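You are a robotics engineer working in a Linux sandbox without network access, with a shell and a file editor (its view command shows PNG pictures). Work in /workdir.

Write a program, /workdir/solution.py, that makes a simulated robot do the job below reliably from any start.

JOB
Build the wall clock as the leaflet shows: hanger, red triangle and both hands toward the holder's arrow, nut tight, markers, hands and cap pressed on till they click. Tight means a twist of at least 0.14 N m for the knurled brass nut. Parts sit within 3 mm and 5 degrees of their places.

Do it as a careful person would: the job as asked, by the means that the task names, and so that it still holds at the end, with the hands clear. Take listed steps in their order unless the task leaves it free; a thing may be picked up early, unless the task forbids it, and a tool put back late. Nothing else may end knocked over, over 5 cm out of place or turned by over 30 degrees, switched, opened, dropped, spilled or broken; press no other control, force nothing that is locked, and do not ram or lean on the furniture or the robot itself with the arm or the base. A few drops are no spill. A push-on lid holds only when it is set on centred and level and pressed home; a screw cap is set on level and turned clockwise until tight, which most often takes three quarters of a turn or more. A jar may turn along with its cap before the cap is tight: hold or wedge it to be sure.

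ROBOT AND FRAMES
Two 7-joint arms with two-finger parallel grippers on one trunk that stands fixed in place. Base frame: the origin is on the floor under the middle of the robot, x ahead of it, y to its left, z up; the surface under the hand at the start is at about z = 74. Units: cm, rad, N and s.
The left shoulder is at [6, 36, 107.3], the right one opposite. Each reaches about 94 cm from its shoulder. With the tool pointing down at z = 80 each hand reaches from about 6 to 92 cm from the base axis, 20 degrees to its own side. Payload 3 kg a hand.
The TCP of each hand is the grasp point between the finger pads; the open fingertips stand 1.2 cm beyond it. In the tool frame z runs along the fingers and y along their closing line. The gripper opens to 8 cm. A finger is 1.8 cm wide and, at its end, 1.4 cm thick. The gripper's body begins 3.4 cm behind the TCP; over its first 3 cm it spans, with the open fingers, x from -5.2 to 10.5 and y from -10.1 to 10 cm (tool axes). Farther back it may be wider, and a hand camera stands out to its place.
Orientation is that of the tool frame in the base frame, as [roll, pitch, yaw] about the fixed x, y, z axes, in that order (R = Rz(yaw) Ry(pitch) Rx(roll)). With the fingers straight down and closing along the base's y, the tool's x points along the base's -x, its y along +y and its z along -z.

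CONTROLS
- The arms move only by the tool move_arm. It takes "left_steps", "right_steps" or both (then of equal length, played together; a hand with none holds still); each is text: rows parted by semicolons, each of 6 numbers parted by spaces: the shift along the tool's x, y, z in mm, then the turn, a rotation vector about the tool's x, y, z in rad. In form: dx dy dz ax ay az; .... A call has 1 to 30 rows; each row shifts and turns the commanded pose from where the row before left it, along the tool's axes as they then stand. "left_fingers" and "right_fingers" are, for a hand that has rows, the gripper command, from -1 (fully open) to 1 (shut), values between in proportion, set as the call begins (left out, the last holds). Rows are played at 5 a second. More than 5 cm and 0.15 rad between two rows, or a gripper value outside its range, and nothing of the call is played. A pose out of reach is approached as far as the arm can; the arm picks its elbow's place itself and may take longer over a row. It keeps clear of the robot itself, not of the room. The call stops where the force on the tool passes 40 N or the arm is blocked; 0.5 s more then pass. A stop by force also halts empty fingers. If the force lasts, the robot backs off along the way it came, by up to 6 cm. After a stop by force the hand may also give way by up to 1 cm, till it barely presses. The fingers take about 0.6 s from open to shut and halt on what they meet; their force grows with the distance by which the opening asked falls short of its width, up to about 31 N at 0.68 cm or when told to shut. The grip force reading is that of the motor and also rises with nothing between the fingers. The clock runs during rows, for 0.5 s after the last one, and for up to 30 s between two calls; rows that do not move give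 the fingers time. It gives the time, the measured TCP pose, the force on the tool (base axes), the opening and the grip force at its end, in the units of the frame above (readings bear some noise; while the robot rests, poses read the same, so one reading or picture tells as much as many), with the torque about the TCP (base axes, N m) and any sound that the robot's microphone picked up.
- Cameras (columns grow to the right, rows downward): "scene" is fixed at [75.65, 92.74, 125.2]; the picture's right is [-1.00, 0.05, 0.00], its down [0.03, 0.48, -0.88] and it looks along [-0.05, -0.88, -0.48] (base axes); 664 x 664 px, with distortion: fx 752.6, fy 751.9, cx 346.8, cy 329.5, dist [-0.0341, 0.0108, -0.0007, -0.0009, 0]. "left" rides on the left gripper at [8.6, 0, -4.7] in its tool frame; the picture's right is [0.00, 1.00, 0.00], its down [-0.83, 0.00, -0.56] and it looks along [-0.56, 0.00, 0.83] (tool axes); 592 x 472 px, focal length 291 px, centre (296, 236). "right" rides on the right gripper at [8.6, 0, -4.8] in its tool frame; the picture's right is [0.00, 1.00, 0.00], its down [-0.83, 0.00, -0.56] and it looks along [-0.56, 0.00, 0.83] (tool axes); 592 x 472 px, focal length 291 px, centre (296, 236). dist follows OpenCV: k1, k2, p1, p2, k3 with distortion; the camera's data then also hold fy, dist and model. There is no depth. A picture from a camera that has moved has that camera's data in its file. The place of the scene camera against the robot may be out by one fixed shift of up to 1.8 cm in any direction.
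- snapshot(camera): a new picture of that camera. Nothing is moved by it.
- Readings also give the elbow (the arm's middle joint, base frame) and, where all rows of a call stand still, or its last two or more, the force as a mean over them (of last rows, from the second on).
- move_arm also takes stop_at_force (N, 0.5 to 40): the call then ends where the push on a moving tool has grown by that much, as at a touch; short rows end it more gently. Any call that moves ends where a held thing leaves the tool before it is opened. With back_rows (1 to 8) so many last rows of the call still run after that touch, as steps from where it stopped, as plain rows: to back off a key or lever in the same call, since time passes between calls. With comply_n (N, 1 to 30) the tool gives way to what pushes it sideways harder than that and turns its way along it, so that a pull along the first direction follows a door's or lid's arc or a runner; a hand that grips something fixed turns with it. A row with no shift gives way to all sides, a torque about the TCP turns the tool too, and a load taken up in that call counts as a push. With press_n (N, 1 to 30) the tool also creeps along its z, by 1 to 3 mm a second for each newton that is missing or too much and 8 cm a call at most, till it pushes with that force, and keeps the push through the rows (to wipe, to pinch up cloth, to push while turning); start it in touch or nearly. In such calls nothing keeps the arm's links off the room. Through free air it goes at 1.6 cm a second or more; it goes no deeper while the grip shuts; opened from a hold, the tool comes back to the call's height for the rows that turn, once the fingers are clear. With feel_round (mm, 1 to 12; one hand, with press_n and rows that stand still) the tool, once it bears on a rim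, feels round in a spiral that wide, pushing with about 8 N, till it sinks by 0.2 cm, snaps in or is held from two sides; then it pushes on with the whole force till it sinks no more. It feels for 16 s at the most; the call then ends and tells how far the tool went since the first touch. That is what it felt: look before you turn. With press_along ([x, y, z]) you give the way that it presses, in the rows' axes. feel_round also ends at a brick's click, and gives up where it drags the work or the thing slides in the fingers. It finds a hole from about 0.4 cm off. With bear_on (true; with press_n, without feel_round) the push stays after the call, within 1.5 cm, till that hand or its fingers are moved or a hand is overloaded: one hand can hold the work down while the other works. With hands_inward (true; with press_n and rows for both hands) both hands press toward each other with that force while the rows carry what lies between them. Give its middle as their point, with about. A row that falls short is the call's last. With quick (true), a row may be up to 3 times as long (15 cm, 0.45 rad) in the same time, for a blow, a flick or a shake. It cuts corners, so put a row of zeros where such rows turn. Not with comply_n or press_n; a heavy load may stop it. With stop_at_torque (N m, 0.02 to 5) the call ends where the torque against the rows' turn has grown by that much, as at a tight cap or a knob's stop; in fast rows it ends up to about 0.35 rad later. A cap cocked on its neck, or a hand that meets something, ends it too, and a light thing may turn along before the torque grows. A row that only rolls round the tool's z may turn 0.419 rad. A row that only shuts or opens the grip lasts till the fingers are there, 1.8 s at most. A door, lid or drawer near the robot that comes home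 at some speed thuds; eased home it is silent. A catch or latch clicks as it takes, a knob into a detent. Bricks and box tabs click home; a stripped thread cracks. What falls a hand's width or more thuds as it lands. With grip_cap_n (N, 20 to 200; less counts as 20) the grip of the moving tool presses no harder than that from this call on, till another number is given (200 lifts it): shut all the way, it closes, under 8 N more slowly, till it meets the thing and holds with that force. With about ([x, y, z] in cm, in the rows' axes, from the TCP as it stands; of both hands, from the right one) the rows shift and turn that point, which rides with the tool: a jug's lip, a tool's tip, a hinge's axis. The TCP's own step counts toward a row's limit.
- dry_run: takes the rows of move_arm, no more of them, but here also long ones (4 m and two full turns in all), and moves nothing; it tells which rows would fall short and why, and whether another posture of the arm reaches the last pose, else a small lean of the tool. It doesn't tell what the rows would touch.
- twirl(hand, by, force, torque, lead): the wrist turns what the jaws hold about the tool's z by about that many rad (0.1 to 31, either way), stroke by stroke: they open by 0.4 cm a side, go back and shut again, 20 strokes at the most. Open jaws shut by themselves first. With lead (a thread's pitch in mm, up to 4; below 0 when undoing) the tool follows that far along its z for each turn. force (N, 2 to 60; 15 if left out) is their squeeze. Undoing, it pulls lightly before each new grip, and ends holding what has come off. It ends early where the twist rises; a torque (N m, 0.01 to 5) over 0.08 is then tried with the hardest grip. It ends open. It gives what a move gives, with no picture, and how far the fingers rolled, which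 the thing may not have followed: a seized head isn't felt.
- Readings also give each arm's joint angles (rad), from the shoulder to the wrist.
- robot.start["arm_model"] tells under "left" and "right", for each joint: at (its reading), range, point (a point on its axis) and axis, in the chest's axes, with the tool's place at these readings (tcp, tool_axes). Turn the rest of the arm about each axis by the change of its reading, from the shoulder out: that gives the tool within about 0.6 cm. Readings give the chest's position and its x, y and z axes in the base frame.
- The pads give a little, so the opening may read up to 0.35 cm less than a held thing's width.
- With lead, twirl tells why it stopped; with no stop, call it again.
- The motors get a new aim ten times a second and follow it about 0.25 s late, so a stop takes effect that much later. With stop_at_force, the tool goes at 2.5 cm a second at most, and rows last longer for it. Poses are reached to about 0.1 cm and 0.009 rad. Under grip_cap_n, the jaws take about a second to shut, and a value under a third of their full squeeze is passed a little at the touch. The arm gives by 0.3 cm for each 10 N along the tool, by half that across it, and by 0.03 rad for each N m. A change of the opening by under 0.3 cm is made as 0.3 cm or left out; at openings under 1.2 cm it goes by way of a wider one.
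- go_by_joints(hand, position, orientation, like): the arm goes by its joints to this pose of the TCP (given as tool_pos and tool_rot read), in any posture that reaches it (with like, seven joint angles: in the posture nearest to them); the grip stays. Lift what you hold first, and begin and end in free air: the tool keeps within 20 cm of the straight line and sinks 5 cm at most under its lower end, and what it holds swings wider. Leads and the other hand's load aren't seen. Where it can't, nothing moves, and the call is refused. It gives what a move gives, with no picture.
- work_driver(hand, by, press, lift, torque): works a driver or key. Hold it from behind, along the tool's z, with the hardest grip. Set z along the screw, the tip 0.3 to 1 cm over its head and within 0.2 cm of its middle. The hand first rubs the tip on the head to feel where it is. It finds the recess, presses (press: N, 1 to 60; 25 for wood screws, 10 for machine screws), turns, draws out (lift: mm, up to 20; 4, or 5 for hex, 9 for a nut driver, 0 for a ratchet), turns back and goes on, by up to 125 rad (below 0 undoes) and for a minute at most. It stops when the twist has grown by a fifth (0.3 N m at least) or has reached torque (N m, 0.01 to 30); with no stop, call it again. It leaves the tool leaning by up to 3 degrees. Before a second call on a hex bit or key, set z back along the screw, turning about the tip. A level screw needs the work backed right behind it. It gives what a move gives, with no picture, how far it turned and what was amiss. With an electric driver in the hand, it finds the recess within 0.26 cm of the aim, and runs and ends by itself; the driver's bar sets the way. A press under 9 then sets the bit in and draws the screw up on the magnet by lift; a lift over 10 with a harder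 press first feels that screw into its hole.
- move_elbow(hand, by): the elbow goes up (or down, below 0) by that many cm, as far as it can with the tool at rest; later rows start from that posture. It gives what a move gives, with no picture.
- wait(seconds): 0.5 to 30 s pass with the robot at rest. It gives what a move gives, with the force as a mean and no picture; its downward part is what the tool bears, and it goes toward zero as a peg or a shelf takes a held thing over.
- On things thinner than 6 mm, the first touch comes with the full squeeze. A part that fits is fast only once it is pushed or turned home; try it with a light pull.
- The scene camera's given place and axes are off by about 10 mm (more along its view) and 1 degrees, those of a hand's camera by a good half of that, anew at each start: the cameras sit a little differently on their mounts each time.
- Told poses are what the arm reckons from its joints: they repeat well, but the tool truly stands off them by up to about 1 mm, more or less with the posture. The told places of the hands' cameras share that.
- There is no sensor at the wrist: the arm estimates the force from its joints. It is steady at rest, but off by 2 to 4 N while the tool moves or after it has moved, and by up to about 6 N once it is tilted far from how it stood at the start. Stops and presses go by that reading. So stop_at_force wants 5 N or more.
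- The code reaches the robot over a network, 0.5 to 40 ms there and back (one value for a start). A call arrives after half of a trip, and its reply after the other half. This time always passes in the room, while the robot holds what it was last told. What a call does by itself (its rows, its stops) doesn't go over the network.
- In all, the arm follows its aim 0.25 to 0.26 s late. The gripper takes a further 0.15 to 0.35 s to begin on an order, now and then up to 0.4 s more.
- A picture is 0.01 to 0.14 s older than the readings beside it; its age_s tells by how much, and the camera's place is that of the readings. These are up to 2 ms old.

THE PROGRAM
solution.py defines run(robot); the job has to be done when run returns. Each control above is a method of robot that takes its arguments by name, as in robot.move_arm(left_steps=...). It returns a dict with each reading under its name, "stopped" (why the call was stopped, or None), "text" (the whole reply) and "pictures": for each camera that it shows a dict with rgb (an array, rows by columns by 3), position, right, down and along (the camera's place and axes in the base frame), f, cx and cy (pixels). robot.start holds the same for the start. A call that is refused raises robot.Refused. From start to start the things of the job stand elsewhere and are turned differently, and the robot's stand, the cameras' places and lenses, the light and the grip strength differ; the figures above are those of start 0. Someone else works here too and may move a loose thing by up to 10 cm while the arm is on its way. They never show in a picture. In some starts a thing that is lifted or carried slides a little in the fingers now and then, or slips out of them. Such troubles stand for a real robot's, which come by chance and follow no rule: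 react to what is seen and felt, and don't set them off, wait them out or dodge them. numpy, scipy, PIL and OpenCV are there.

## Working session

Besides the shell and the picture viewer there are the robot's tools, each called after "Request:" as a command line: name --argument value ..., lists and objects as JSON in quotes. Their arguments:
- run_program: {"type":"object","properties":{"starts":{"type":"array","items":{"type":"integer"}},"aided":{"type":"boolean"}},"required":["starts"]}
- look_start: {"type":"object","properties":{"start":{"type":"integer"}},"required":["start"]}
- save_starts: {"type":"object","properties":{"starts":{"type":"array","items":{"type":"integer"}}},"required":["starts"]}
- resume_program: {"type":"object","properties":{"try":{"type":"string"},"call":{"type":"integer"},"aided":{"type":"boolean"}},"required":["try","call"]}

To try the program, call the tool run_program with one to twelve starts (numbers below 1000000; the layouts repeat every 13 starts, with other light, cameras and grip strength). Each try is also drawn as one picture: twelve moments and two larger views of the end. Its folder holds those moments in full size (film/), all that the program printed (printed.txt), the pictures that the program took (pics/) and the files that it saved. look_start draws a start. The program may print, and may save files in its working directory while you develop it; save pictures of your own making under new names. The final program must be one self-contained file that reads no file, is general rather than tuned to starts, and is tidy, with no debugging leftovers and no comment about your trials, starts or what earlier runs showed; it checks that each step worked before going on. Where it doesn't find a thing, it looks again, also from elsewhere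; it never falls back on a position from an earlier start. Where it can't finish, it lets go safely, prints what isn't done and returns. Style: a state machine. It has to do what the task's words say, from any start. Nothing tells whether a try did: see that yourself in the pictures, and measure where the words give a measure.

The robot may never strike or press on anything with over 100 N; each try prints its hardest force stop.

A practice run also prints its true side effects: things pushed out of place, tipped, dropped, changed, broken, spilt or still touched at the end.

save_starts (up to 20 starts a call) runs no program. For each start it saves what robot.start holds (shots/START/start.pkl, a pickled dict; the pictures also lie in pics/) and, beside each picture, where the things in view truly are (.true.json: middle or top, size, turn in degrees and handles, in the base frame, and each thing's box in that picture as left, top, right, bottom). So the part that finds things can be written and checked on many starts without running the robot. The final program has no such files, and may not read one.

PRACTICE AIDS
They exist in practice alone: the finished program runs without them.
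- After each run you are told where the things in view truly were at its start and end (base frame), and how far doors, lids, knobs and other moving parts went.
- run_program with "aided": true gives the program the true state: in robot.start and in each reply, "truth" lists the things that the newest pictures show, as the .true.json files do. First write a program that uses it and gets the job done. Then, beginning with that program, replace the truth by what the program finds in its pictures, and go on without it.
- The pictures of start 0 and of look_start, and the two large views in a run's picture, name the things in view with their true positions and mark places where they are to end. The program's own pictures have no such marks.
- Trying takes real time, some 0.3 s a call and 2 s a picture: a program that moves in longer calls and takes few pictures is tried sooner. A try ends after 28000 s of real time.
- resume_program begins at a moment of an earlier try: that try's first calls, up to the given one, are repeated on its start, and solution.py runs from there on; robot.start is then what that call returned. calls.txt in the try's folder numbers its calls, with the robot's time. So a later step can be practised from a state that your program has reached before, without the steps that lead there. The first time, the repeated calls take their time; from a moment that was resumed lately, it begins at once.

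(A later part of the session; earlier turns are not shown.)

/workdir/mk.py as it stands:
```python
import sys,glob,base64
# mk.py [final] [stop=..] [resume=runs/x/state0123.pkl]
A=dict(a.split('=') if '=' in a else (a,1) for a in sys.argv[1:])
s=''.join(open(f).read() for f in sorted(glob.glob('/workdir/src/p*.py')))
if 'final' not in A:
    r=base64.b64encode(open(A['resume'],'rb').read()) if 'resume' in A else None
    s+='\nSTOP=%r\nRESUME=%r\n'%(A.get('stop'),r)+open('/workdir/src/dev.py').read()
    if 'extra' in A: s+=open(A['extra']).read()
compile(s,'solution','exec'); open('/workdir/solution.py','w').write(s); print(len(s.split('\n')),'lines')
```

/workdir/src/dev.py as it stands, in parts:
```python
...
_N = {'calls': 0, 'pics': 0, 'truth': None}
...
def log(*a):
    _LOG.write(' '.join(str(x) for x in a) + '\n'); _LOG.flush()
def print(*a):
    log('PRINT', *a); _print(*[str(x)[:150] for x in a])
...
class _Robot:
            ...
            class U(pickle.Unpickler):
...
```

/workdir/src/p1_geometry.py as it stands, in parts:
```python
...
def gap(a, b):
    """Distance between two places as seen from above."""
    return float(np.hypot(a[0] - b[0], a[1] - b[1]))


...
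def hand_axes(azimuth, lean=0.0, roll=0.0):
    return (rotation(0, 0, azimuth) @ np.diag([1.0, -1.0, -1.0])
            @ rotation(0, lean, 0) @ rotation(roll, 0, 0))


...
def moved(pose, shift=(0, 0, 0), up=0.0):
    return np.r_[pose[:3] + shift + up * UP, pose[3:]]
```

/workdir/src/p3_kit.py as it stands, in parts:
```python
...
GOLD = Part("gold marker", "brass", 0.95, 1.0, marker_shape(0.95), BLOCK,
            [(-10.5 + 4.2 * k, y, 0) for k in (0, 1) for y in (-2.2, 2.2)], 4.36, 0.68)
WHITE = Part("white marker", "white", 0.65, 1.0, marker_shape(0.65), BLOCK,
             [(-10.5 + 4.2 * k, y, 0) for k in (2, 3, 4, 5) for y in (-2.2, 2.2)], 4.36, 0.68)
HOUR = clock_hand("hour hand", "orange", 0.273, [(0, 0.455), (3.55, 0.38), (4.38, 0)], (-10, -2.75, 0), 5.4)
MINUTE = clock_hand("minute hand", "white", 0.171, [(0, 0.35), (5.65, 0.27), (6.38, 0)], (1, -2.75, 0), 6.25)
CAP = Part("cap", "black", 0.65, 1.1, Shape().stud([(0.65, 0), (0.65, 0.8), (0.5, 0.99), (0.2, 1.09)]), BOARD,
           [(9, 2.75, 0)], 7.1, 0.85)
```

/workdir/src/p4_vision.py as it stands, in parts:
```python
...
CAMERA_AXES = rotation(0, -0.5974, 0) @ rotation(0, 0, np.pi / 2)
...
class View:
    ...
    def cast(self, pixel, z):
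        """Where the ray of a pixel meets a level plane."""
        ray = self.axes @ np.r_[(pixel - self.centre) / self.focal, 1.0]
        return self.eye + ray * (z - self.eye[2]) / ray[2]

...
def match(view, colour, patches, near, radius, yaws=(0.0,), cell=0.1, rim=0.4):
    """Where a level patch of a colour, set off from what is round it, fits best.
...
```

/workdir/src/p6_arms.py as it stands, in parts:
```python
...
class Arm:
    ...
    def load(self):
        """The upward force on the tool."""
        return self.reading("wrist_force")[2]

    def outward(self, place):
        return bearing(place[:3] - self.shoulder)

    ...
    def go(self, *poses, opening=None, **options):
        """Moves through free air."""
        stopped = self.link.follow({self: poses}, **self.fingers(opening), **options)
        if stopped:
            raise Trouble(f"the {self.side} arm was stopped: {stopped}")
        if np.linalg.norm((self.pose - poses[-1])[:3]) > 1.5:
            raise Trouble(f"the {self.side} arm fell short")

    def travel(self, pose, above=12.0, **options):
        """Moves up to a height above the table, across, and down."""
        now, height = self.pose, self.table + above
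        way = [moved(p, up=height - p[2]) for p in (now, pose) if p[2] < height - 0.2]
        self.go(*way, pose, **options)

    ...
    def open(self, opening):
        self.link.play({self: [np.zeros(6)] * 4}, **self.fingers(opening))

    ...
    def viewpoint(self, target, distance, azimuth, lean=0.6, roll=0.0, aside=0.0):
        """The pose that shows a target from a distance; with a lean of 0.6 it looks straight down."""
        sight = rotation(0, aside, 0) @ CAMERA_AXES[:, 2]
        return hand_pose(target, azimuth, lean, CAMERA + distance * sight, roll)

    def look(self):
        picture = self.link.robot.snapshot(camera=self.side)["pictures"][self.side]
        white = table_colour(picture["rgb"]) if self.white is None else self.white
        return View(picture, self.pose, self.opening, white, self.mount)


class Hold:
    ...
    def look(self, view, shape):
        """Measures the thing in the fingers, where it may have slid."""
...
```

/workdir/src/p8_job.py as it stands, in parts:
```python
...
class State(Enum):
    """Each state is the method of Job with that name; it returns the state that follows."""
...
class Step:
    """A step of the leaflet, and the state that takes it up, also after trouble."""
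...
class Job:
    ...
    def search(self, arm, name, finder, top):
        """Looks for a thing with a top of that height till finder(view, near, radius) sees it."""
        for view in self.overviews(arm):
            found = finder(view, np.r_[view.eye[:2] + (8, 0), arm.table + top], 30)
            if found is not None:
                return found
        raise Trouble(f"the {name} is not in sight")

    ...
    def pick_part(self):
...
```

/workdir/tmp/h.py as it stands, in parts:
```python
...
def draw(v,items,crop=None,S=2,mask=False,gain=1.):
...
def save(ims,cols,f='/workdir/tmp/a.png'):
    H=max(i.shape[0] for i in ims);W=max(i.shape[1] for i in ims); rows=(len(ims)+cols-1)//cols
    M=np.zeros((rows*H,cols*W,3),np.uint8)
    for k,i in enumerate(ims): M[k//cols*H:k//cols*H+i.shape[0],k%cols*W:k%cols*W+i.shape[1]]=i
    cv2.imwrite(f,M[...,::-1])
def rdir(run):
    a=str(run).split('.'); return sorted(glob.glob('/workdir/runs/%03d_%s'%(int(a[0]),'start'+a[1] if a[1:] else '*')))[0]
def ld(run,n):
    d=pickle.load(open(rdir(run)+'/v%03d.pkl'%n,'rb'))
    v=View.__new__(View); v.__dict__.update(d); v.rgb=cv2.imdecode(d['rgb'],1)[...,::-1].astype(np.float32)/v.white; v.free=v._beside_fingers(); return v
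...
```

Request:
run_program --starts '[0]' --aided true

```text
start 0: the program ran to its end; ended at 23 s after 11 calls; force stops 0; side effects: none; picture: runs/028_start0/film.png
truly, at the start (base frame, cm): clock movement middle [80.4, 40.3, 77.4], turned -22.0 degrees; red rubber spacer middle [83.4, -7.6, 75.8], turned -92.0 degrees; blue resin dial middle [63.3, 42.1, 80.5], turned -84.0 degrees; steel washer middle [83.3, -13.6, 75.7], turned -92.0 degrees; knurled brass nut middle [83.1, -19.6, 75.2], turned -92.0 degrees; large gold marker middle [64.7, -4.8, 75.6], turned -100.0 degrees; large gold marker middle [63.9, -9.0, 75.6], turned -100.0 degrees; large gold marker middle [69.0, -5.6, 75.6], turned -100.0 degrees; large gold marker middle [68.2, -9.8, 75.6], turned -100.0 degrees; small white marker middle [63.1, -13.1, 75.6], turned -100.0 degrees; small white marker middle [62.4, -17.2, 75.6], turned -100.0 degrees; small white marker middle [61.6, -21.4, 75.6], turned -100.0 degrees; small white marker middle [60.9, -25.5, 75.6], turned -100.0 degrees; small white marker middle [67.5, -13.9, 75.6], turned -100.0 degrees; small white marker middle [66.7, -18.0, 75.6], turned -100.0 degrees; small white marker middle [65.9, -22.2, 75.6], turned -100.0 degrees
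truly, at the end (base frame, cm): clock movement middle [80.4, 40.3, 77.4], turned -22.0 degrees; red rubber spacer middle [83.4, -7.6, 75.8], turned -92.0 degrees; blue resin dial middle [63.3, 42.1, 80.5], turned -84.0 degrees; steel washer middle [83.3, -13.6, 75.7], turned -92.0 degrees; knurled brass nut middle [83.1, -19.6, 75.2], turned -92.0 degrees; large gold marker middle [64.7, -4.8, 75.6], turned -100.0 degrees; large gold marker middle [63.9, -9.0, 75.6], turned -100.0 degrees; large gold marker middle [69.0, -5.6, 75.6], turned -100.0 degrees; large gold marker middle [68.2, -9.8, 75.6], turned -100.0 degrees; small white marker middle [63.1, -13.1, 75.6], turned -100.0 degrees; small white marker middle [62.4, -17.2, 75.6], turned -100.0 degrees; small white marker middle [61.6, -21.4, 75.6], turned -100.0 degrees; small white marker middle [60.9, -25.5, 75.6], turned -100.0 degrees; small white marker middle [67.5, -13.9, 75.6], turned -100.0 degrees; small white marker middle [66.7, -18.0, 75.6], turned -100.0 degrees; small white marker middle [65.9, -22.2, 75.6], turned -100.0 degrees
```

```bash
cd /workdir && tail -22 runs/028_start0/log.txt | cut -c1-420; cat > tmp/t8.py <<'E'
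exec(open('/workdir/tmp/h.py').read())
out=pickle.load(open('/workdir/runs/028_start0/hand.pkl','rb'))
ims=[]
for pose,p in out[:3]:
    A=np.array([p['right'],p['down'],p['along']]).T; e=np.array(p['position'])
    def pr(P):
        s=(P-e)@A; return s[...,:2]/s[...,2:]*p['f']+[p['cx'],p['cy']]
    R=hand_axes(*pose[3:]); 
    u=np.arange(-14,14,.05); w=np.arange(-26,4,.05); U,W=np.meshgrid(u,w)
    ax=0 if abs(pose[3])<1 else 1
    P=pose[:3]+U[...,None]*R[:,ax]+W[...,None]*R[:,2]
    im=cv2.remap(np.asarray(p['rgb']),pr(P).astype(np.float32),None,cv2.INTER_CUBIC)
    for k in range(-14,15,2): im[:,min(int((k+14)*20),559)][::4]=(255,0,0) if k==0 else (0,255,0)
    for k in range(-26,4,2): im[int((k+26)*20)][::4]=(255,0,0) if k==0 else (0,255,0)
    ims.append(im)
save(ims,3)
E
python tmp/t8.py
```

```text
left_tool_pos: [50.03, 50.03, 101.97]
left_tool_rot: [-3.138, -0.002, 0.298]
left_wrist_force: [2.1, 0.4, 0.5]
left_wrist_torque: [0.25, 0.33, 0.13]
left_opening: 2.04
left_grasp_force: 0.0
left_joint angles: [0.038, -0.204, -0.34, 2.428, -0.091, 0.906, -3.082]
left_elbow: [7.3, 38.71, 139.78]
right_tool_pos: [53.51, -22.76, 103.91]
right_tool_rot: [-3.141, 0.0, -3.141]
right_wrist_force: [0.3, 0.1, -0.4]
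right_wrist_torque: [0.23, 0.11, 0.03]
right_opening: 8.01
right_grasp_force: 0.0
right_joint angles: [0.182, -0.124, 0.089, 2.3, 0.014, 0.967, 0.262]
right_elbow: [10.02, -34.51, 139.69]
chest position: [0.01, 0.01, 107.31]
chest axes: [[1.0, 0.0, -0.0001], [0.0, 1.0, -0.0001], [0.0001, 0.0001, 1.0]] 17.0
   #10 go_by_joints None
[0.663, -0.326, -0.946, 2.416, -0.326, 0.949, -2.901] [5.69, 44.71, 138.79] 22.8
   #11 dry_run left hand would fall short: row 2 (row 2: the arm is stretched; short by 27.1 cm and 0.0 rad; no cle
{'stopped': None, 'text': 'left hand would fall short: row 2 (row 2: the arm is stretched; short by 27.1 cm and 0.0 rad; no clear posture reaches the last pose from here)', 'left hand would fall short': 'row 2 (row 2: the arm is stretched; short by 27.1 cm and 0.0 rad; no clear posture reaches the last pose from here)', 'truth': [{'name': 'clock movement', 'centre': [80.4, 40.3, 77.4], 'size': [5.6, 8.0, 6.7], 'yaw':
```

View /workdir/tmp/a.png

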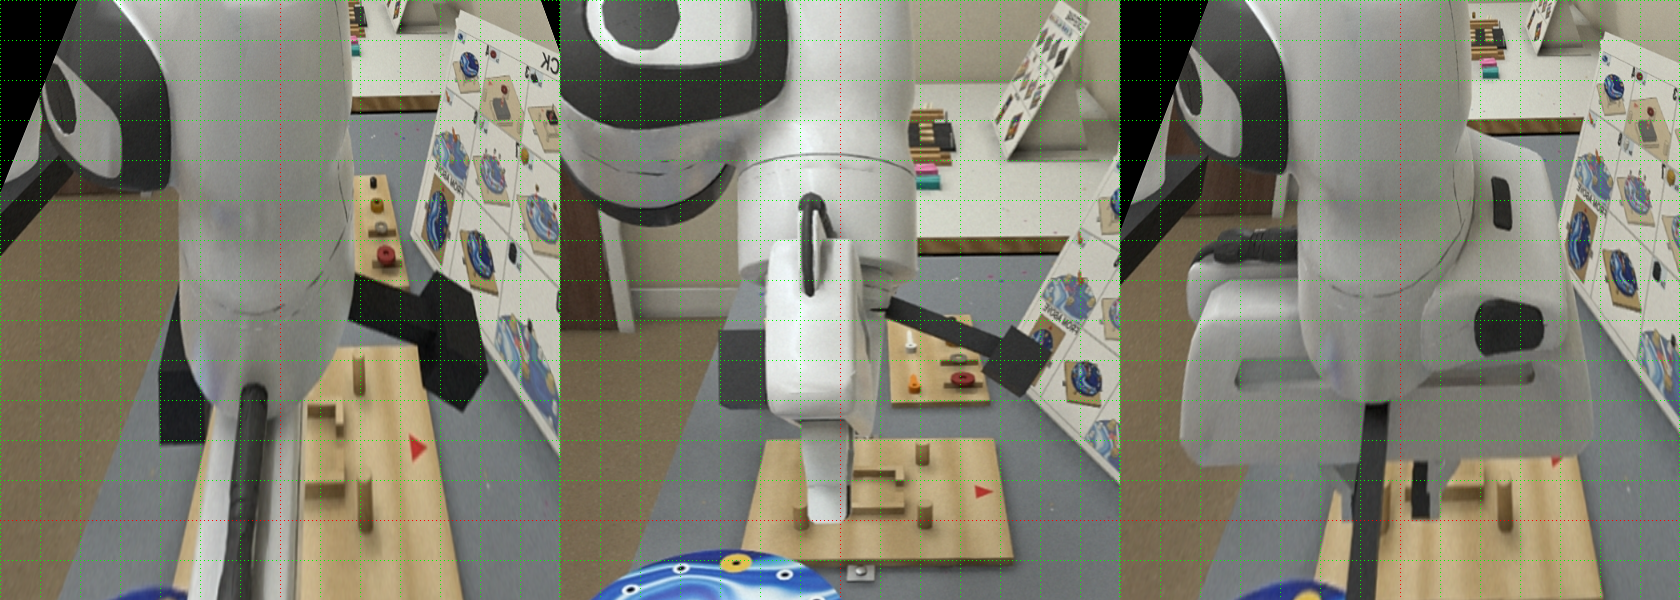

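```bash
cd /workdir && cat > tmp/slide.py <<'E'
import re,sys,glob,numpy as np
for f in sorted(glob.glob('/workdir/runs/%s*/log.txt'%sys.argv[1])):
    st='';n=0
    for l in open(f):
        if l.startswith('STATE'): st=l[6:46].strip()
        m=re.match(r'\s+FIT look \[(\d+)\] \[(.*?)\] d \[(.*?)\] (\S+)',l)
        if m:
            n+=1; d=np.array(m[3].split(),float)
            if np.abs(d[:3]).max()>0.11 or float(m[4])<0.5: print(f.split('/')[3],st,m[1],d,m[4])
    print(f.split('/')[3],n,'looks')
E
python tmp/slide.py 027; python - <<'E'
import json,glob
for s in range(13):
    fs=glob.glob('/workdir/shots/%d/pics/*scene*.true.json'%s)+glob.glob('/workdir/shots/%d/*scene*.true.json'%s)
    if not fs: continue
    T=json.load(open(fs[0])); T=T if isinstance(T,list) else T.get('things',T)
    print(s,[(t['name'].split()[-1],t['centre'][:2],t['yaw']) for t in T if any(k in t['name'] for k in ('movement','dial','spacer','leaf'))])
E
cat tmp/t7.py
```

```text
027_start14 70 looks
027_start15 7 looks
027_start16 1 looks
027_start17 43 looks
027_start18 7 looks
027_start19 0 looks
027_start20 set_part red spacer call 88 t 146.9 38 [ 0.03  0.07  0.    0.    0.   -0.  ] 0.44
027_start20 set_part red spacer call 88 t 146.9 38 [-1.200e-01 -1.300e-01  1.000e-02 -1.164e+01  1.169e+01  5.000e-02] 0.63
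027_start20 10 looks
027_start21 16 looks
0 [('movement', [80.4, 40.3], -22.0), ('spacer', [83.4, -7.6], -92.0), ('dial', [63.3, 42.1], -84.0)]
1 [('movement', [87.0, 35.8], -45.0), ('spacer', [85.9, -9.3], -97.0), ('dial', [64.6, 37.0], -92.0)]
2 [('movement', [86.8, 37.9], -18.0), ('spacer', [84.8, -3.5], -88.0), ('dial', [66.9, 44.7], -129.0)]
3 [('movement', [81.7, 41.7], -7.0), ('spacer', [84.6, -0.6], -93.0), ('dial', [61.0, 40.0], -135.0)]
4 [('movement', [84.4, 42.8], -38.0), ('spacer', [80.0, -9.6], -80.0), ('dial', [64.9, 35.5], -94.0)]
5 [('movement', [86.9, 34.6], -16.0), ('spacer', [84.6, -5.6], -91.0), ('dial', [64.2, 39.2], -129.0)]
6 [('movement', [88.9, 35.9], -14.0), ('spacer', [81.8, -10.6], -93.0), ('dial', [62.0, 43.3], -105.0)]
7 [('movement', [85.5, 40.0], -2.0), ('spacer', [85.2, -5.8], -86.0), ('dial', [68.3, 45.7], -63.0)]
8 [('movement', [86.3, 35.2], -55.0), ('spacer', [84.1, -6.6], -93.0), ('dial', [66.0, 41.6], -99.0)]
9 [('movement', [83.4, 43.1], 16.0), ('spacer', [81.8, -10.3], -99.0), ('dial', [59.2, 44.7], -100.0)]
10 [('movement', [85.4, 35.6], -4.0), ('spacer', [74.9, -11.1], -91.0), ('dial', [66.5, 47.3], -125.0)]
11 [('movement', [87.1, 37.5], -15.0), ('spacer', [81.3, -6.3], -78.0), ('dial', [65.7, 46.4], -111.0)]
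12 [('movement', [82.8, 40.5], -19.0), ('spacer', [86.6, -8.5], -92.0), ('dial', [64.5, 40.4], -70.0)]
exec(open('/workdir/tmp/h.py').read())
import json
L=Arm(None,'left');R=Arm(None,'right')
seen={}
for d in glob.glob('/workdir/shots/*'):
    n=int(d.split('/')[-1])
    for f in glob.glob(d+'/**/*.true.json',recursive=True):
        J=json.load(open(f)); J=J if isinstance(J,list) else J.get('things',J)
        for t in J:
            if 'dial' in t['name']: seen.setdefault(n%13,{})['dial']=t
            if 'movement' in t['name']: seen.setdefault(n%13,{})['mov']=t
for k in sorted(seen):
    t=seen[k].get('dial')
    if not t: print(k,'none'); continue
    dial=level([*t['centre'][:2],81.0],np.radians(t['yaw']+90))
    push,line,lean=dial_grasp(L,R,dial)
    place=dial[:3]-push*heading(R.outward(dial))
    ok=[round(np.degrees(l)) for l in np.arange(0.3,R.outward(place)+0.65,0.02) if all(a.stretch(moved(cradle(a,place,l,o),up=u))<=FULL_STRETCH for a,o in((L,.55),(R,lean)) for u in (0,3))]
    print(k,t['centre'],'mov',seen[k].get('mov',{}).get('centre'),'turn',-(t['yaw']+90),'push %.1f lean %.2f'%(push,lean),ok[0],ok[-1],'want',69+t['yaw']+90)
c=np.array([73,15,78.3])
for l in range(50,80,4): print(l,[round(a.stretch(moved(cradle(a,c,np.radians(l),o),up=u)),1) for a,o in((L,.55),(R,.7),(R,.87)) for u in (0,6)])
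```

```bash
cd /workdir && grep "^STATE" runs/027_start17/log.txt | awk '{$1="";print}' | sed -n '5p;12,22p'; cat > tmp/x3.py <<'E'

def scatter(self):
    rng=np.random.default_rng(len(self.steps))
    for part,x,y,g in DROPS:
        self.steps.insert(0,Step(part.name,State.PICK_PART,part,(0 if part is GOLD else 1) if 'marker' in part.name else None))
        try:
            self.pick_part()
        except Trouble as e:
            log('FAILED',e); continue
        arm=self.hold.arm; now=arm.pose
        z=arm.table+max(g+3.2,5.5); to=np.r_[x,y,z,now[3:]]
        d=(to-now)[:2]; d=np.r_[d/np.linalg.norm(d),0]
        try:
            arm.travel(moved(to,-2.5*d),above=10,step=3)
            arm.go(moved(to,2*d),step=1.5,opening=2*part.radius+1.0,rest=4)
        except Trouble as e: log('TR',e)
        self.hold=None
        arm.travel(arm.viewpoint(np.array([x,y,arm.table+g]),24,arm.outward(to),0.6),opening=8,rest=4)
        v=arm.look(); key=part.name
        T=[t for t in _N['truth'] if all(w in t['name'] for w in key.split()) and not any(gap(t['centre'],o)<0.5 for o in OLD) and (t['tilt']>5 or 'marker' not in key)]
        if not T: log('DROP',key,(x,y,g),'v',v.n,'unlisted'); c=np.array([x,y,arm.table+g+.5])
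        else:
            t=min(T,key=lambda t:gap(t['centre'],to)); c=np.array(t['centre']); OLD.append(c)
            log('DROP',key,(x,y,g),'v',v.n,t['centre'],t['yaw'],t['tilt'],'rolled %.1f'%gap(c,to))
        try:
            for az,lean in ((0,0.6),(0.9*arm.sign,0.1)):
                p=arm.viewpoint(c,15,arm.outward(c)+az,lean)
                arm.go(moved(p,up=max(0,arm.table+9.5-p[2])),rest=3); arm.look()
        except Trouble as e: log('TR',e)
    return State.DONE
OLD=[]
_pp=Job.pick_part
def first(self):
    Job.pick_part=_pp
    return scatter(self)
Job.pick_part=first
E
cp tmp/x3.py tmp/x3a.py; cat >> tmp/x3a.py <<'E'
DROPS=[(GOLD,66,2,0),(GOLD,70,11,4.3),(GOLD,58,12,0),(GOLD,64,6,0.9),(WHITE,74,0,0),(WHITE,76,11,4.3),(WHITE,72,-8,0),(WHITE,70,19,4.3),(WHITE,82,6,0.9),(WHITE,63,-16,1.4),(WHITE,77,18,4.3),(WHITE,56,-2,0),(HOUR,80,0,0),(MINUTE,72,-20,0),(CAP,68,15,4.3)]
E
ls runs/027_start17/state*.pkl | sed -n 17,19p
```

```text
 pick_part red spacer call 68 t 107.0
 set_part washer call 136 t 214.4
 check_part washer call 144 t 229.4
 pick_part nut call 145 t 229.4
 set_part nut call 154 t 243.2
 check_part nut call 162 t 258.6
 run_down_nut running the nut down call 163 t 258.6
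 check_dial aligning the dial call 208 t 358.5
 tighten_nut tightening the nut call 210 t 360.0
 pick_part gold marker at 12 o'clock call 276 t 462.1
 set_part gold marker at 12 o'clock call 288 t 487.6
 check_part gold marker at 12 o'clock call 300 t 502.8
runs/027_start17/state0163.pkl
runs/027_start17/state0208.pkl
runs/027_start17/state0210.pkl
```

```bash
cd /workdir && python mk.py extra=tmp/x3a.py resume=runs/027_start17/state0276.pkl
```

```text
1603 lines
```

Request:
resume_program --try "027_start17" --call 276 --aided true

```text
start 17: the program ran to its end; ended at 803 s after 223 calls; force stops 0; side effects: none; picture: runs/029_start17/film.png
truly, at the start (base frame, cm): clock movement middle [84.4, 42.8, 77.4], turned -38.0 degrees; red rubber spacer middle [80.0, -9.6, 75.8], turned -80.0 degrees; blue resin dial middle [64.9, 35.5, 80.5], turned -94.0 degrees; steel washer middle [81.1, -15.5, 75.7], turned -80.0 degrees; knurled brass nut middle [82.2, -21.4, 75.2], turned -80.0 degrees; large gold marker middle [59.4, -5.5, 75.6], turned -86.0 degrees; large gold marker middle [59.6, -9.7, 75.6], turned -86.0 degrees; large gold marker middle [63.8, -5.3, 75.6], turned -86.0 degrees; large gold marker middle [64.0, -9.5, 75.6], turned -86.0 degrees; small white marker middle [59.9, -13.9, 75.6], turned -86.0 degrees; small white marker middle [60.1, -18.1, 75.6], turned -86.0 degrees; small white marker middle [60.4, -22.3, 75.6], turned -86.0 degrees; small white marker middle [60.7, -26.5, 75.6], turned -86.0 degrees; small white marker middle [64.3, -13.7, 75.6], turned -86.0 degrees; small white marker middle [64.5, -17.8, 75.6], turned -86.0 degrees; small white marker middle [64.8, -22.0, 75.6], turned -86.0 degrees
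truly, at the end (base frame, cm): clock movement middle [74.2, 15.0, 78.3], turned -92.0 degrees; blue resin dial middle [73.0, 15.0, 77.8], turned -93.0 degrees; knurled brass nut middle [73.0, 15.0, 78.9], turned -92.0 degrees; large gold marker middle [66.4, 2.5, 74.9], turned -85.0 degrees; large gold marker middle [69.3, 9.6, 79.1], turned -89.0 degrees; large gold marker middle [58.3, 11.0, 74.9], turned -86.0 degrees; large gold marker middle [65.2, 8.5, 75.8], turned 41.0 degrees; small white marker middle [73.2, -2.1, 74.7], turned -148.0 degrees; small white marker middle [75.6, 10.1, 79.2], turned -87.0 degrees; small white marker middle [82.2, 4.6, 75.6], turned -87.0 degrees; small white marker middle [79.1, 17.0, 79.2], turned -69.0 degrees; small white marker middle [66.8, -10.1, 74.9], turned -52.0 degrees; small white marker middle [70.1, 19.9, 79.2], turned -86.0 degrees; small white marker middle [63.2, -16.9, 76.3], turned -87.0 degrees; small white marker middle [55.0, -4.0, 74.7], turned 179.0 degrees; short hour hand middle [79.8, -2.7, 74.4], turned -169.0 degrees
not done: cap, minute hand, hour hand, white marker, white marker, white marker, white marker, white marker, white marker, white marker, white marker,
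```

```bash
cd /workdir && grep "DROP\|^TR\|FAILED" runs/029_start17/log.txt | cut -c1-150; cat > tmp/t9.py <<'E'
exec(open('/workdir/tmp/h.py').read())
import re
run=sys.argv[1]; ims=[]
for l in open(rdir(run)+'/log.txt'):
    if l.startswith('DROP'):
        n=int(re.search(r' v (\d+)',l)[1]); m=re.search(r'\[(.*?)\]',l)
        for k in (1,2):
            v=ld(run,n+k); c=v.cast(v.centre,75.0) if not m else np.array(eval(m[0]))
            ims.append(draw(v,[],crop=(c,45),S=2))
save(ims,8)
E
python tmp/t9.py 29
```

```text
DROP gold marker (66, 2, 0) v 84 unlisted
DROP gold marker (70, 11, 4.3) v 89 [69.4, 9.5, 79.1] -87.0 41 rolled 1.6
DROP gold marker (58, 12, 0) v 94 unlisted
DROP gold marker (64, 6, 0.9) v 99 [65.2, 8.5, 75.8] 41.0 180 rolled 2.8
DROP white marker (74, 0, 0) v 105 [73.2, -2.1, 74.7] -148.0 90 rolled 2.2
DROP white marker (76, 11, 4.3) v 110 unlisted
DROP white marker (72, -8, 0) v 115 [66.8, -10.1, 74.9] -52.0 180 rolled 5.6
DROP white marker (70, 19, 4.3) v 120 unlisted
DROP white marker (82, 6, 0.9) v 125 [82.2, 4.6, 75.6] -87.0 90 rolled 1.4
DROP white marker (63, -16, 1.4) v 130 unlisted
DROP white marker (77, 18, 4.3) v 135 [79.1, 17.0, 79.2] -69.0 180 rolled 2.3
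DROP white marker (56, -2, 0) v 140 unlisted
DROP hour hand (80, 0, 0) v 146 unlisted
TR the right arm fell short
DROP minute hand (72, -20, 0) v 150 unlisted
TR the right arm fell short
FAILED the cap is no longer where it was
```

View /workdir/tmp/a.png

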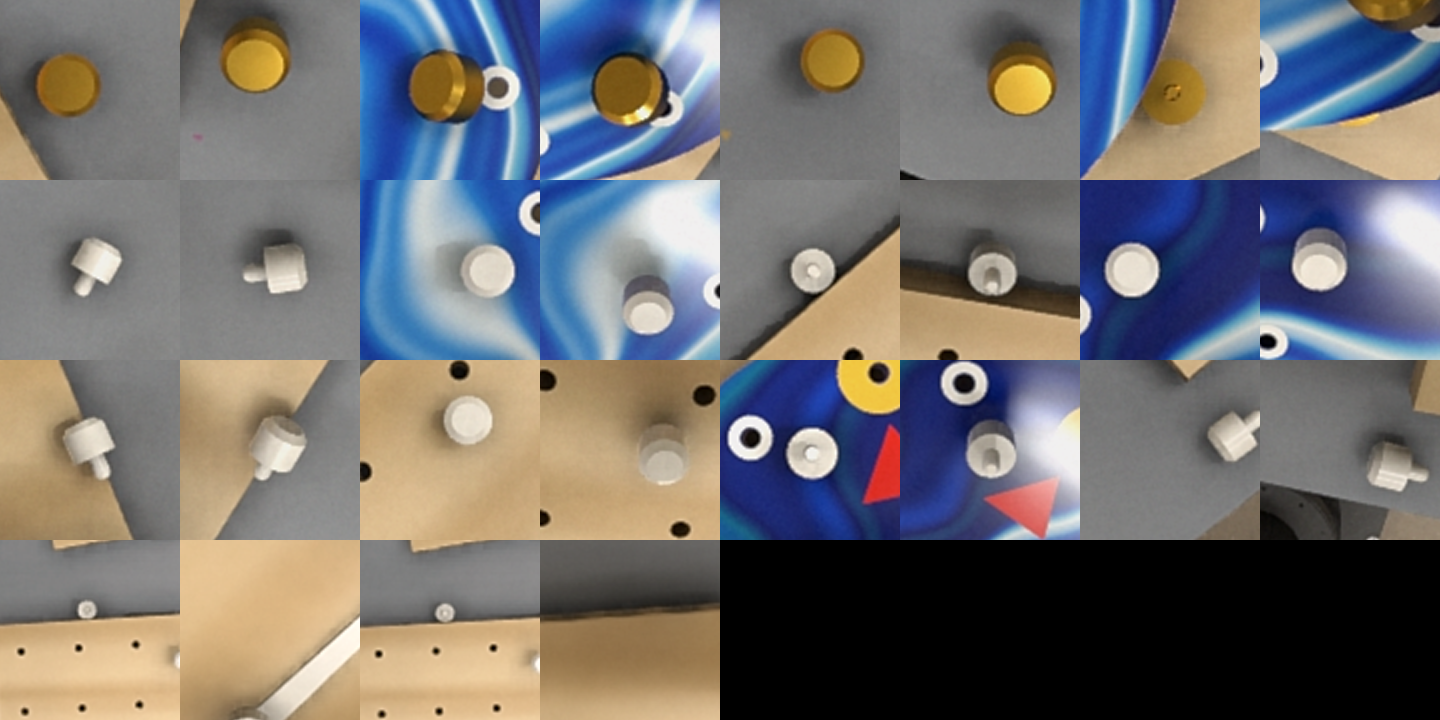

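```bash
cd /workdir && python - <<'E'
import re,glob,numpy as np
np.set_printoptions(precision=3,suppress=True)
P=[];A={}
for f in glob.glob('runs/027*/log.txt'):
    prev=None;last='';kind=None
    for l in open(f):
        if l.startswith('   #'):
            last=l
            if pend: prev=None
            pend=True
        elif l.startswith('      err'):
            pend=False
            e=np.array(l.split('[')[1].split(']')[0].split(),float)
            if 'STOP' in last or 'SHORT' in last or abs(e[2])>0.25: prev=None; continue
            k=last.split()[1]+('slow' if 'stop_at' in last else 'fast')
            A.setdefault(k,[]).append(e)
            if prev is not None: P.append((prev,e))
            prev=e
        elif l.startswith('STATE'): pend=False; prev=None
P=np.array(P);print(len(P),[round(np.corrcoef(P[:,0,k],P[:,1,k])[0,1],2) for k in range(6)])
for k,v in A.items(): print(k,len(v),np.mean(v,0),np.std(v,0))
E
grep -h "FIT check_part" -B6 runs/027_start{14,17,21}/log.txt | grep "STATE\|FIT check_part" | sed 's/STATE check_part//; s/call.*//; s/.* d \[/[/; s/ T .*//' | paste - - | sort | awk '{$1=$1};1' | cut -c1-90 | awk 'NR%3==1'
```

```text
90 [np.float64(-0.38), np.float64(-0.28), np.float64(-0.38), np.float64(-0.36), np.float64(-0.21), np.float64(-0.28)]
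lslow 96 [ 0.012 -0.002  0.05   0.007  0.001 -0.014] [0.04  0.037 0.094 0.168 0.173 0.179]
rslow 68 [ 0.009  0.003  0.024  0.002 -0.01   0.014] [0.039 0.04  0.06  0.167 0.174 0.167]
rfast 118 [-0.    -0.004  0.004 -0.002 -0.003  0.001] [0.038 0.042 0.04  0.193 0.172 0.189]
lfast 25 [-0.    -0.01   0.011 -0.012 -0.048  0.01 ] [0.037 0.035 0.036 0.213 0.198 0.204]
cap [ 0. 0.01 0.07 0.58 -0.41 0.03] 0.83
gold marker at 12 o'clock [-0. -0.01 0.08 0.41 -0.53 -0.34] 0.75
gold marker at 6 o'clock [ 0. 0. 0.16 0.28 -0.23 -0.21] 0.80
gold marker at 9 o'clock [ 0.01 0.01 0.05 -0.06 0.51 0.5 ] 0.69
hour hand [ 0. 0.01 0.07 -0.83 1.96 -0.5 ] 0.83
nut [ 0. -0. -0.1 0.17 0.3 0.05] 0.67
red spacer [ 0. -0.01 0.24 -0.19 1.45 -2.04] 0.73
washer [ 0. -0. 0.02 -0.62 0.57 0.01] 0.81
white marker at 1 o'clock [ 0. 0. 0.07 1.24 0.98 -0.07] 0.73
white marker at 10 o'clock [ 0.01 -0.01 0.1 0.05 0.24 -0.39] 0.82
white marker at 2 o'clock [ 0. 0.02 0.14 -1.2 -0.85 -2.98] 0.76
white marker at 4 o'clock [ 0.02 -0.01 0.13 0.99 0.57 -1.66] 0.78
white marker at 7 o'clock [ 0.01 0. 0.1 -0.36 0.44 3.29] 0.81
white marker at 8 o'clock [-0.01 0.02 0.07 -0.6 -0.42 -1.19] 0.82
```

```bash
cd /workdir && cat > tmp/t10.py <<'E'
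exec(open('/workdir/tmp/h.py').read())
R=[]
for n in range(147,175):
    d=pickle.load(open(rdir('27.14')+'/v%03d.pkl'%n,'rb')); A=hand_axes(*d['hand'][3:])
    R.append(np.r_[(d['told_eye']-d['hand'][:3])@A, np.degrees(Rotation.from_matrix((A@CAMERA_AXES).T@d['told_axes']).as_rotvec())])
R=np.array(R); print(R[:6]); print(R.mean(0),R.std(0)); print(d['told_eye'],d['told_axes'])
s=pickle.load(open('/workdir/shots/0/start.pkl','rb')); print({k:v for k,v in s['pictures']['left'].items() if k!='rgb'}); print(s['left_tool_pos'],s['left_tool_rot'])
E
python tmp/t10.py
```

```text
[[ 8.838 -0.006 -4.485  0.026 -0.026  0.049]
 [ 8.844  0.005 -4.501  0.03  -0.016 -0.007]
 [ 8.848 -0.015 -4.503 -0.045 -0.044 -0.067]
 [ 8.861 -0.016 -4.498  0.005 -0.053 -0.084]
 [ 8.822 -0.033 -4.498  0.032 -0.004 -0.019]
 [ 8.835  0.003 -4.54   0.131 -0.059 -0.029]]
[ 8.832 -0.007 -4.509  0.045 -0.026 -0.015] [0.025 0.026 0.022 0.041 0.023 0.029]
[78.02 20.01 90.76] [[ 0.702 -0.691 -0.173]
 [-0.713 -0.681 -0.168]
 [-0.001  0.241 -0.97 ]]
{'position': array([ 55.58,  24.74, 112.97]), 'right': array([-0.003,  1.   , -0.001]), 'down': array([0.826, 0.003, 0.563]), 'along': array([ 0.563,  0.001, -0.826]), 'f': 291.4, 'cx': 296.0, 'cy': 236.0, 'age_s': 0.063}
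[64.17, 24.74, 108.24] [3.141, 0.0, -3.14]
```

```bash
cd /workdir && cat > tmp/t10.py <<'E'
exec(open('/workdir/tmp/h.py').read())
for s in (14,15,16,17,18,19,20,21):
  for rng in (range(2,12),range(13,22)):
    R=[]
    for n in rng:
        d=pickle.load(open(rdir('27.%d'%s)+'/v%03d.pkl'%n,'rb')); A=hand_axes(*d['hand'][3:])
        R.append(np.r_[(d['told_eye']-d['hand'][:3])@A, np.degrees(Rotation.from_matrix((A@CAMERA_AXES).T@d['told_axes']).as_rotvec())])
    R=np.array(R); print(s,R.mean(0),R.std(0).max().round(3),d['focal'])
E
python tmp/t10.py; grep -h "CAL " runs/027_start*/log.txt
```

```text
14 [ 8.564  0.008 -4.742  0.036 -0.008  0.003] 0.047 291.4
14 [ 8.79  -0.012 -4.508  0.032 -0.032 -0.003] 0.052 291.4
15 [ 8.585  0.016 -4.717  0.007  0.018 -0.017] 0.043 291.4
15 [ 8.551 -0.001 -4.689  0.009  0.02   0.016] 0.054 291.4
16 [ 8.578  0.002 -4.736 -0.013  0.036 -0.09 ] 0.063 291.4
16 [ 8.564 -0.001 -4.704  0.009  0.033 -0.076] 0.056 291.4
17 [ 8.571  0.013 -4.727  0.004 -0.037  0.04 ] 0.08 291.4
17 [ 8.558 -0.005 -4.682  0.007  0.013  0.077] 0.063 291.4
18 [ 8.485 -0.01  -4.58   0.048 -0.004  0.007] 0.045 291.4
18 [ 8.575  0.027 -4.689  0.014 -0.022  0.023] 0.061 291.4
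19 [ 8.558 -0.002 -4.738 -0.001 -0.018 -0.098] 0.073 291.4
19 [ 8.587 -0.004 -4.657 -0.005  0.035 -0.056] 0.081 291.4
20 [ 8.563 -0.008 -4.742 -0.011  0.034 -0.011] 0.087 291.4
20 [ 8.588  0.004 -4.65   0.041  0.042 -0.034] 0.085 291.4
21 [ 8.569  0.016 -4.724  0.005 -0.048  0.1  ] 0.08 291.4
21 [ 8.554 -0.022 -4.654  0.003 -0.057  0.11 ] 0.057 291.4
   CAL [ 0.27 -0.09 -0.84 -0.09 -0.28 -0.46] [74.25 14.98 74.87  0.05 -0.08  0.02] 0.99
   CAL [-0.14  0.64  0.04 -0.19 -0.5  -0.18] [74.4  15.13 74.75  0.09  0.02 -0.03] 0.99
   CAL [ 0.11  0.59 -0.06 -0.44  0.19 -0.17] [74.26 14.99 74.86 -0.02  0.02  0.02] 0.99
   CAL [ 0.44  0.2   0.28 -0.04 -0.4   0.46] [74.1  15.03 74.71 -0.01  0.04 -0.01] 0.99
   CAL [-0.17  0.23 -0.3  -0.11  0.36 -1.52] [74.24 14.99 74.88 -0.14 -0.05  0.13] 1.00
   CAL [ 0.07  0.24  0.18 -0.2  -0.01  0.08] [74.18 15.02 74.82 -0.07  0.03  0.02] 0.99
   CAL [ 0.04 -0.02 -0.59 -0.46  0.34 -0.13] [74.25 14.93 74.85 -0.12  0.03 -0.04] 0.99
   CAL [ 0.69  0.4  -0.06 -0.18 -0.31 -0.2 ] [74.22 15.01 74.8  -0.07  0.08 -0.09] 0.98
   CAL [-0.05 -0.15 -1.46  0.17  0.22 -0.21] [74.25 15.09 74.67 -0.07 -0.18  0.05] 0.99
   CAL [ 0.05  0.39 -1.18 -0.07 -0.73  0.14] [74.27 14.92 74.78  0.09 -0.04 -0.09] 0.97
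   CAL [-0.06  0.35 -0.52  0.49  0.23 -0.08] [74.21 14.97 74.88  0.08  0.09  0.1 ] 0.99
   CAL [-0.22  0.71 -0.85  0.21 -0.05  0.43] [74.27 15.04 74.85  0.09  0.07  0.07] 0.98
   CAL [ 0.13  0.46  1.45  0.01 -0.6  -0.32] [74.23 14.94 74.9  -0.1  -0.14  0.05] 0.99
   CAL [-0.22  0.05  0.41  0.51 -0.01 -0.27] [74.31 14.88 74.7  -0.16 -0.   -0.08] 0.99
   CAL [-0.04 -0.08  0.52  0.05  0.89 -0.22] [74.2  14.94 74.83 -0.02  0.11 -0.02] 0.99
   CAL [-0.06 -0.01  0.97  0.74 -0.06  0.62] [74.2  15.1  74.74 -0.06  0.11 -0.1 ] 0.99
```

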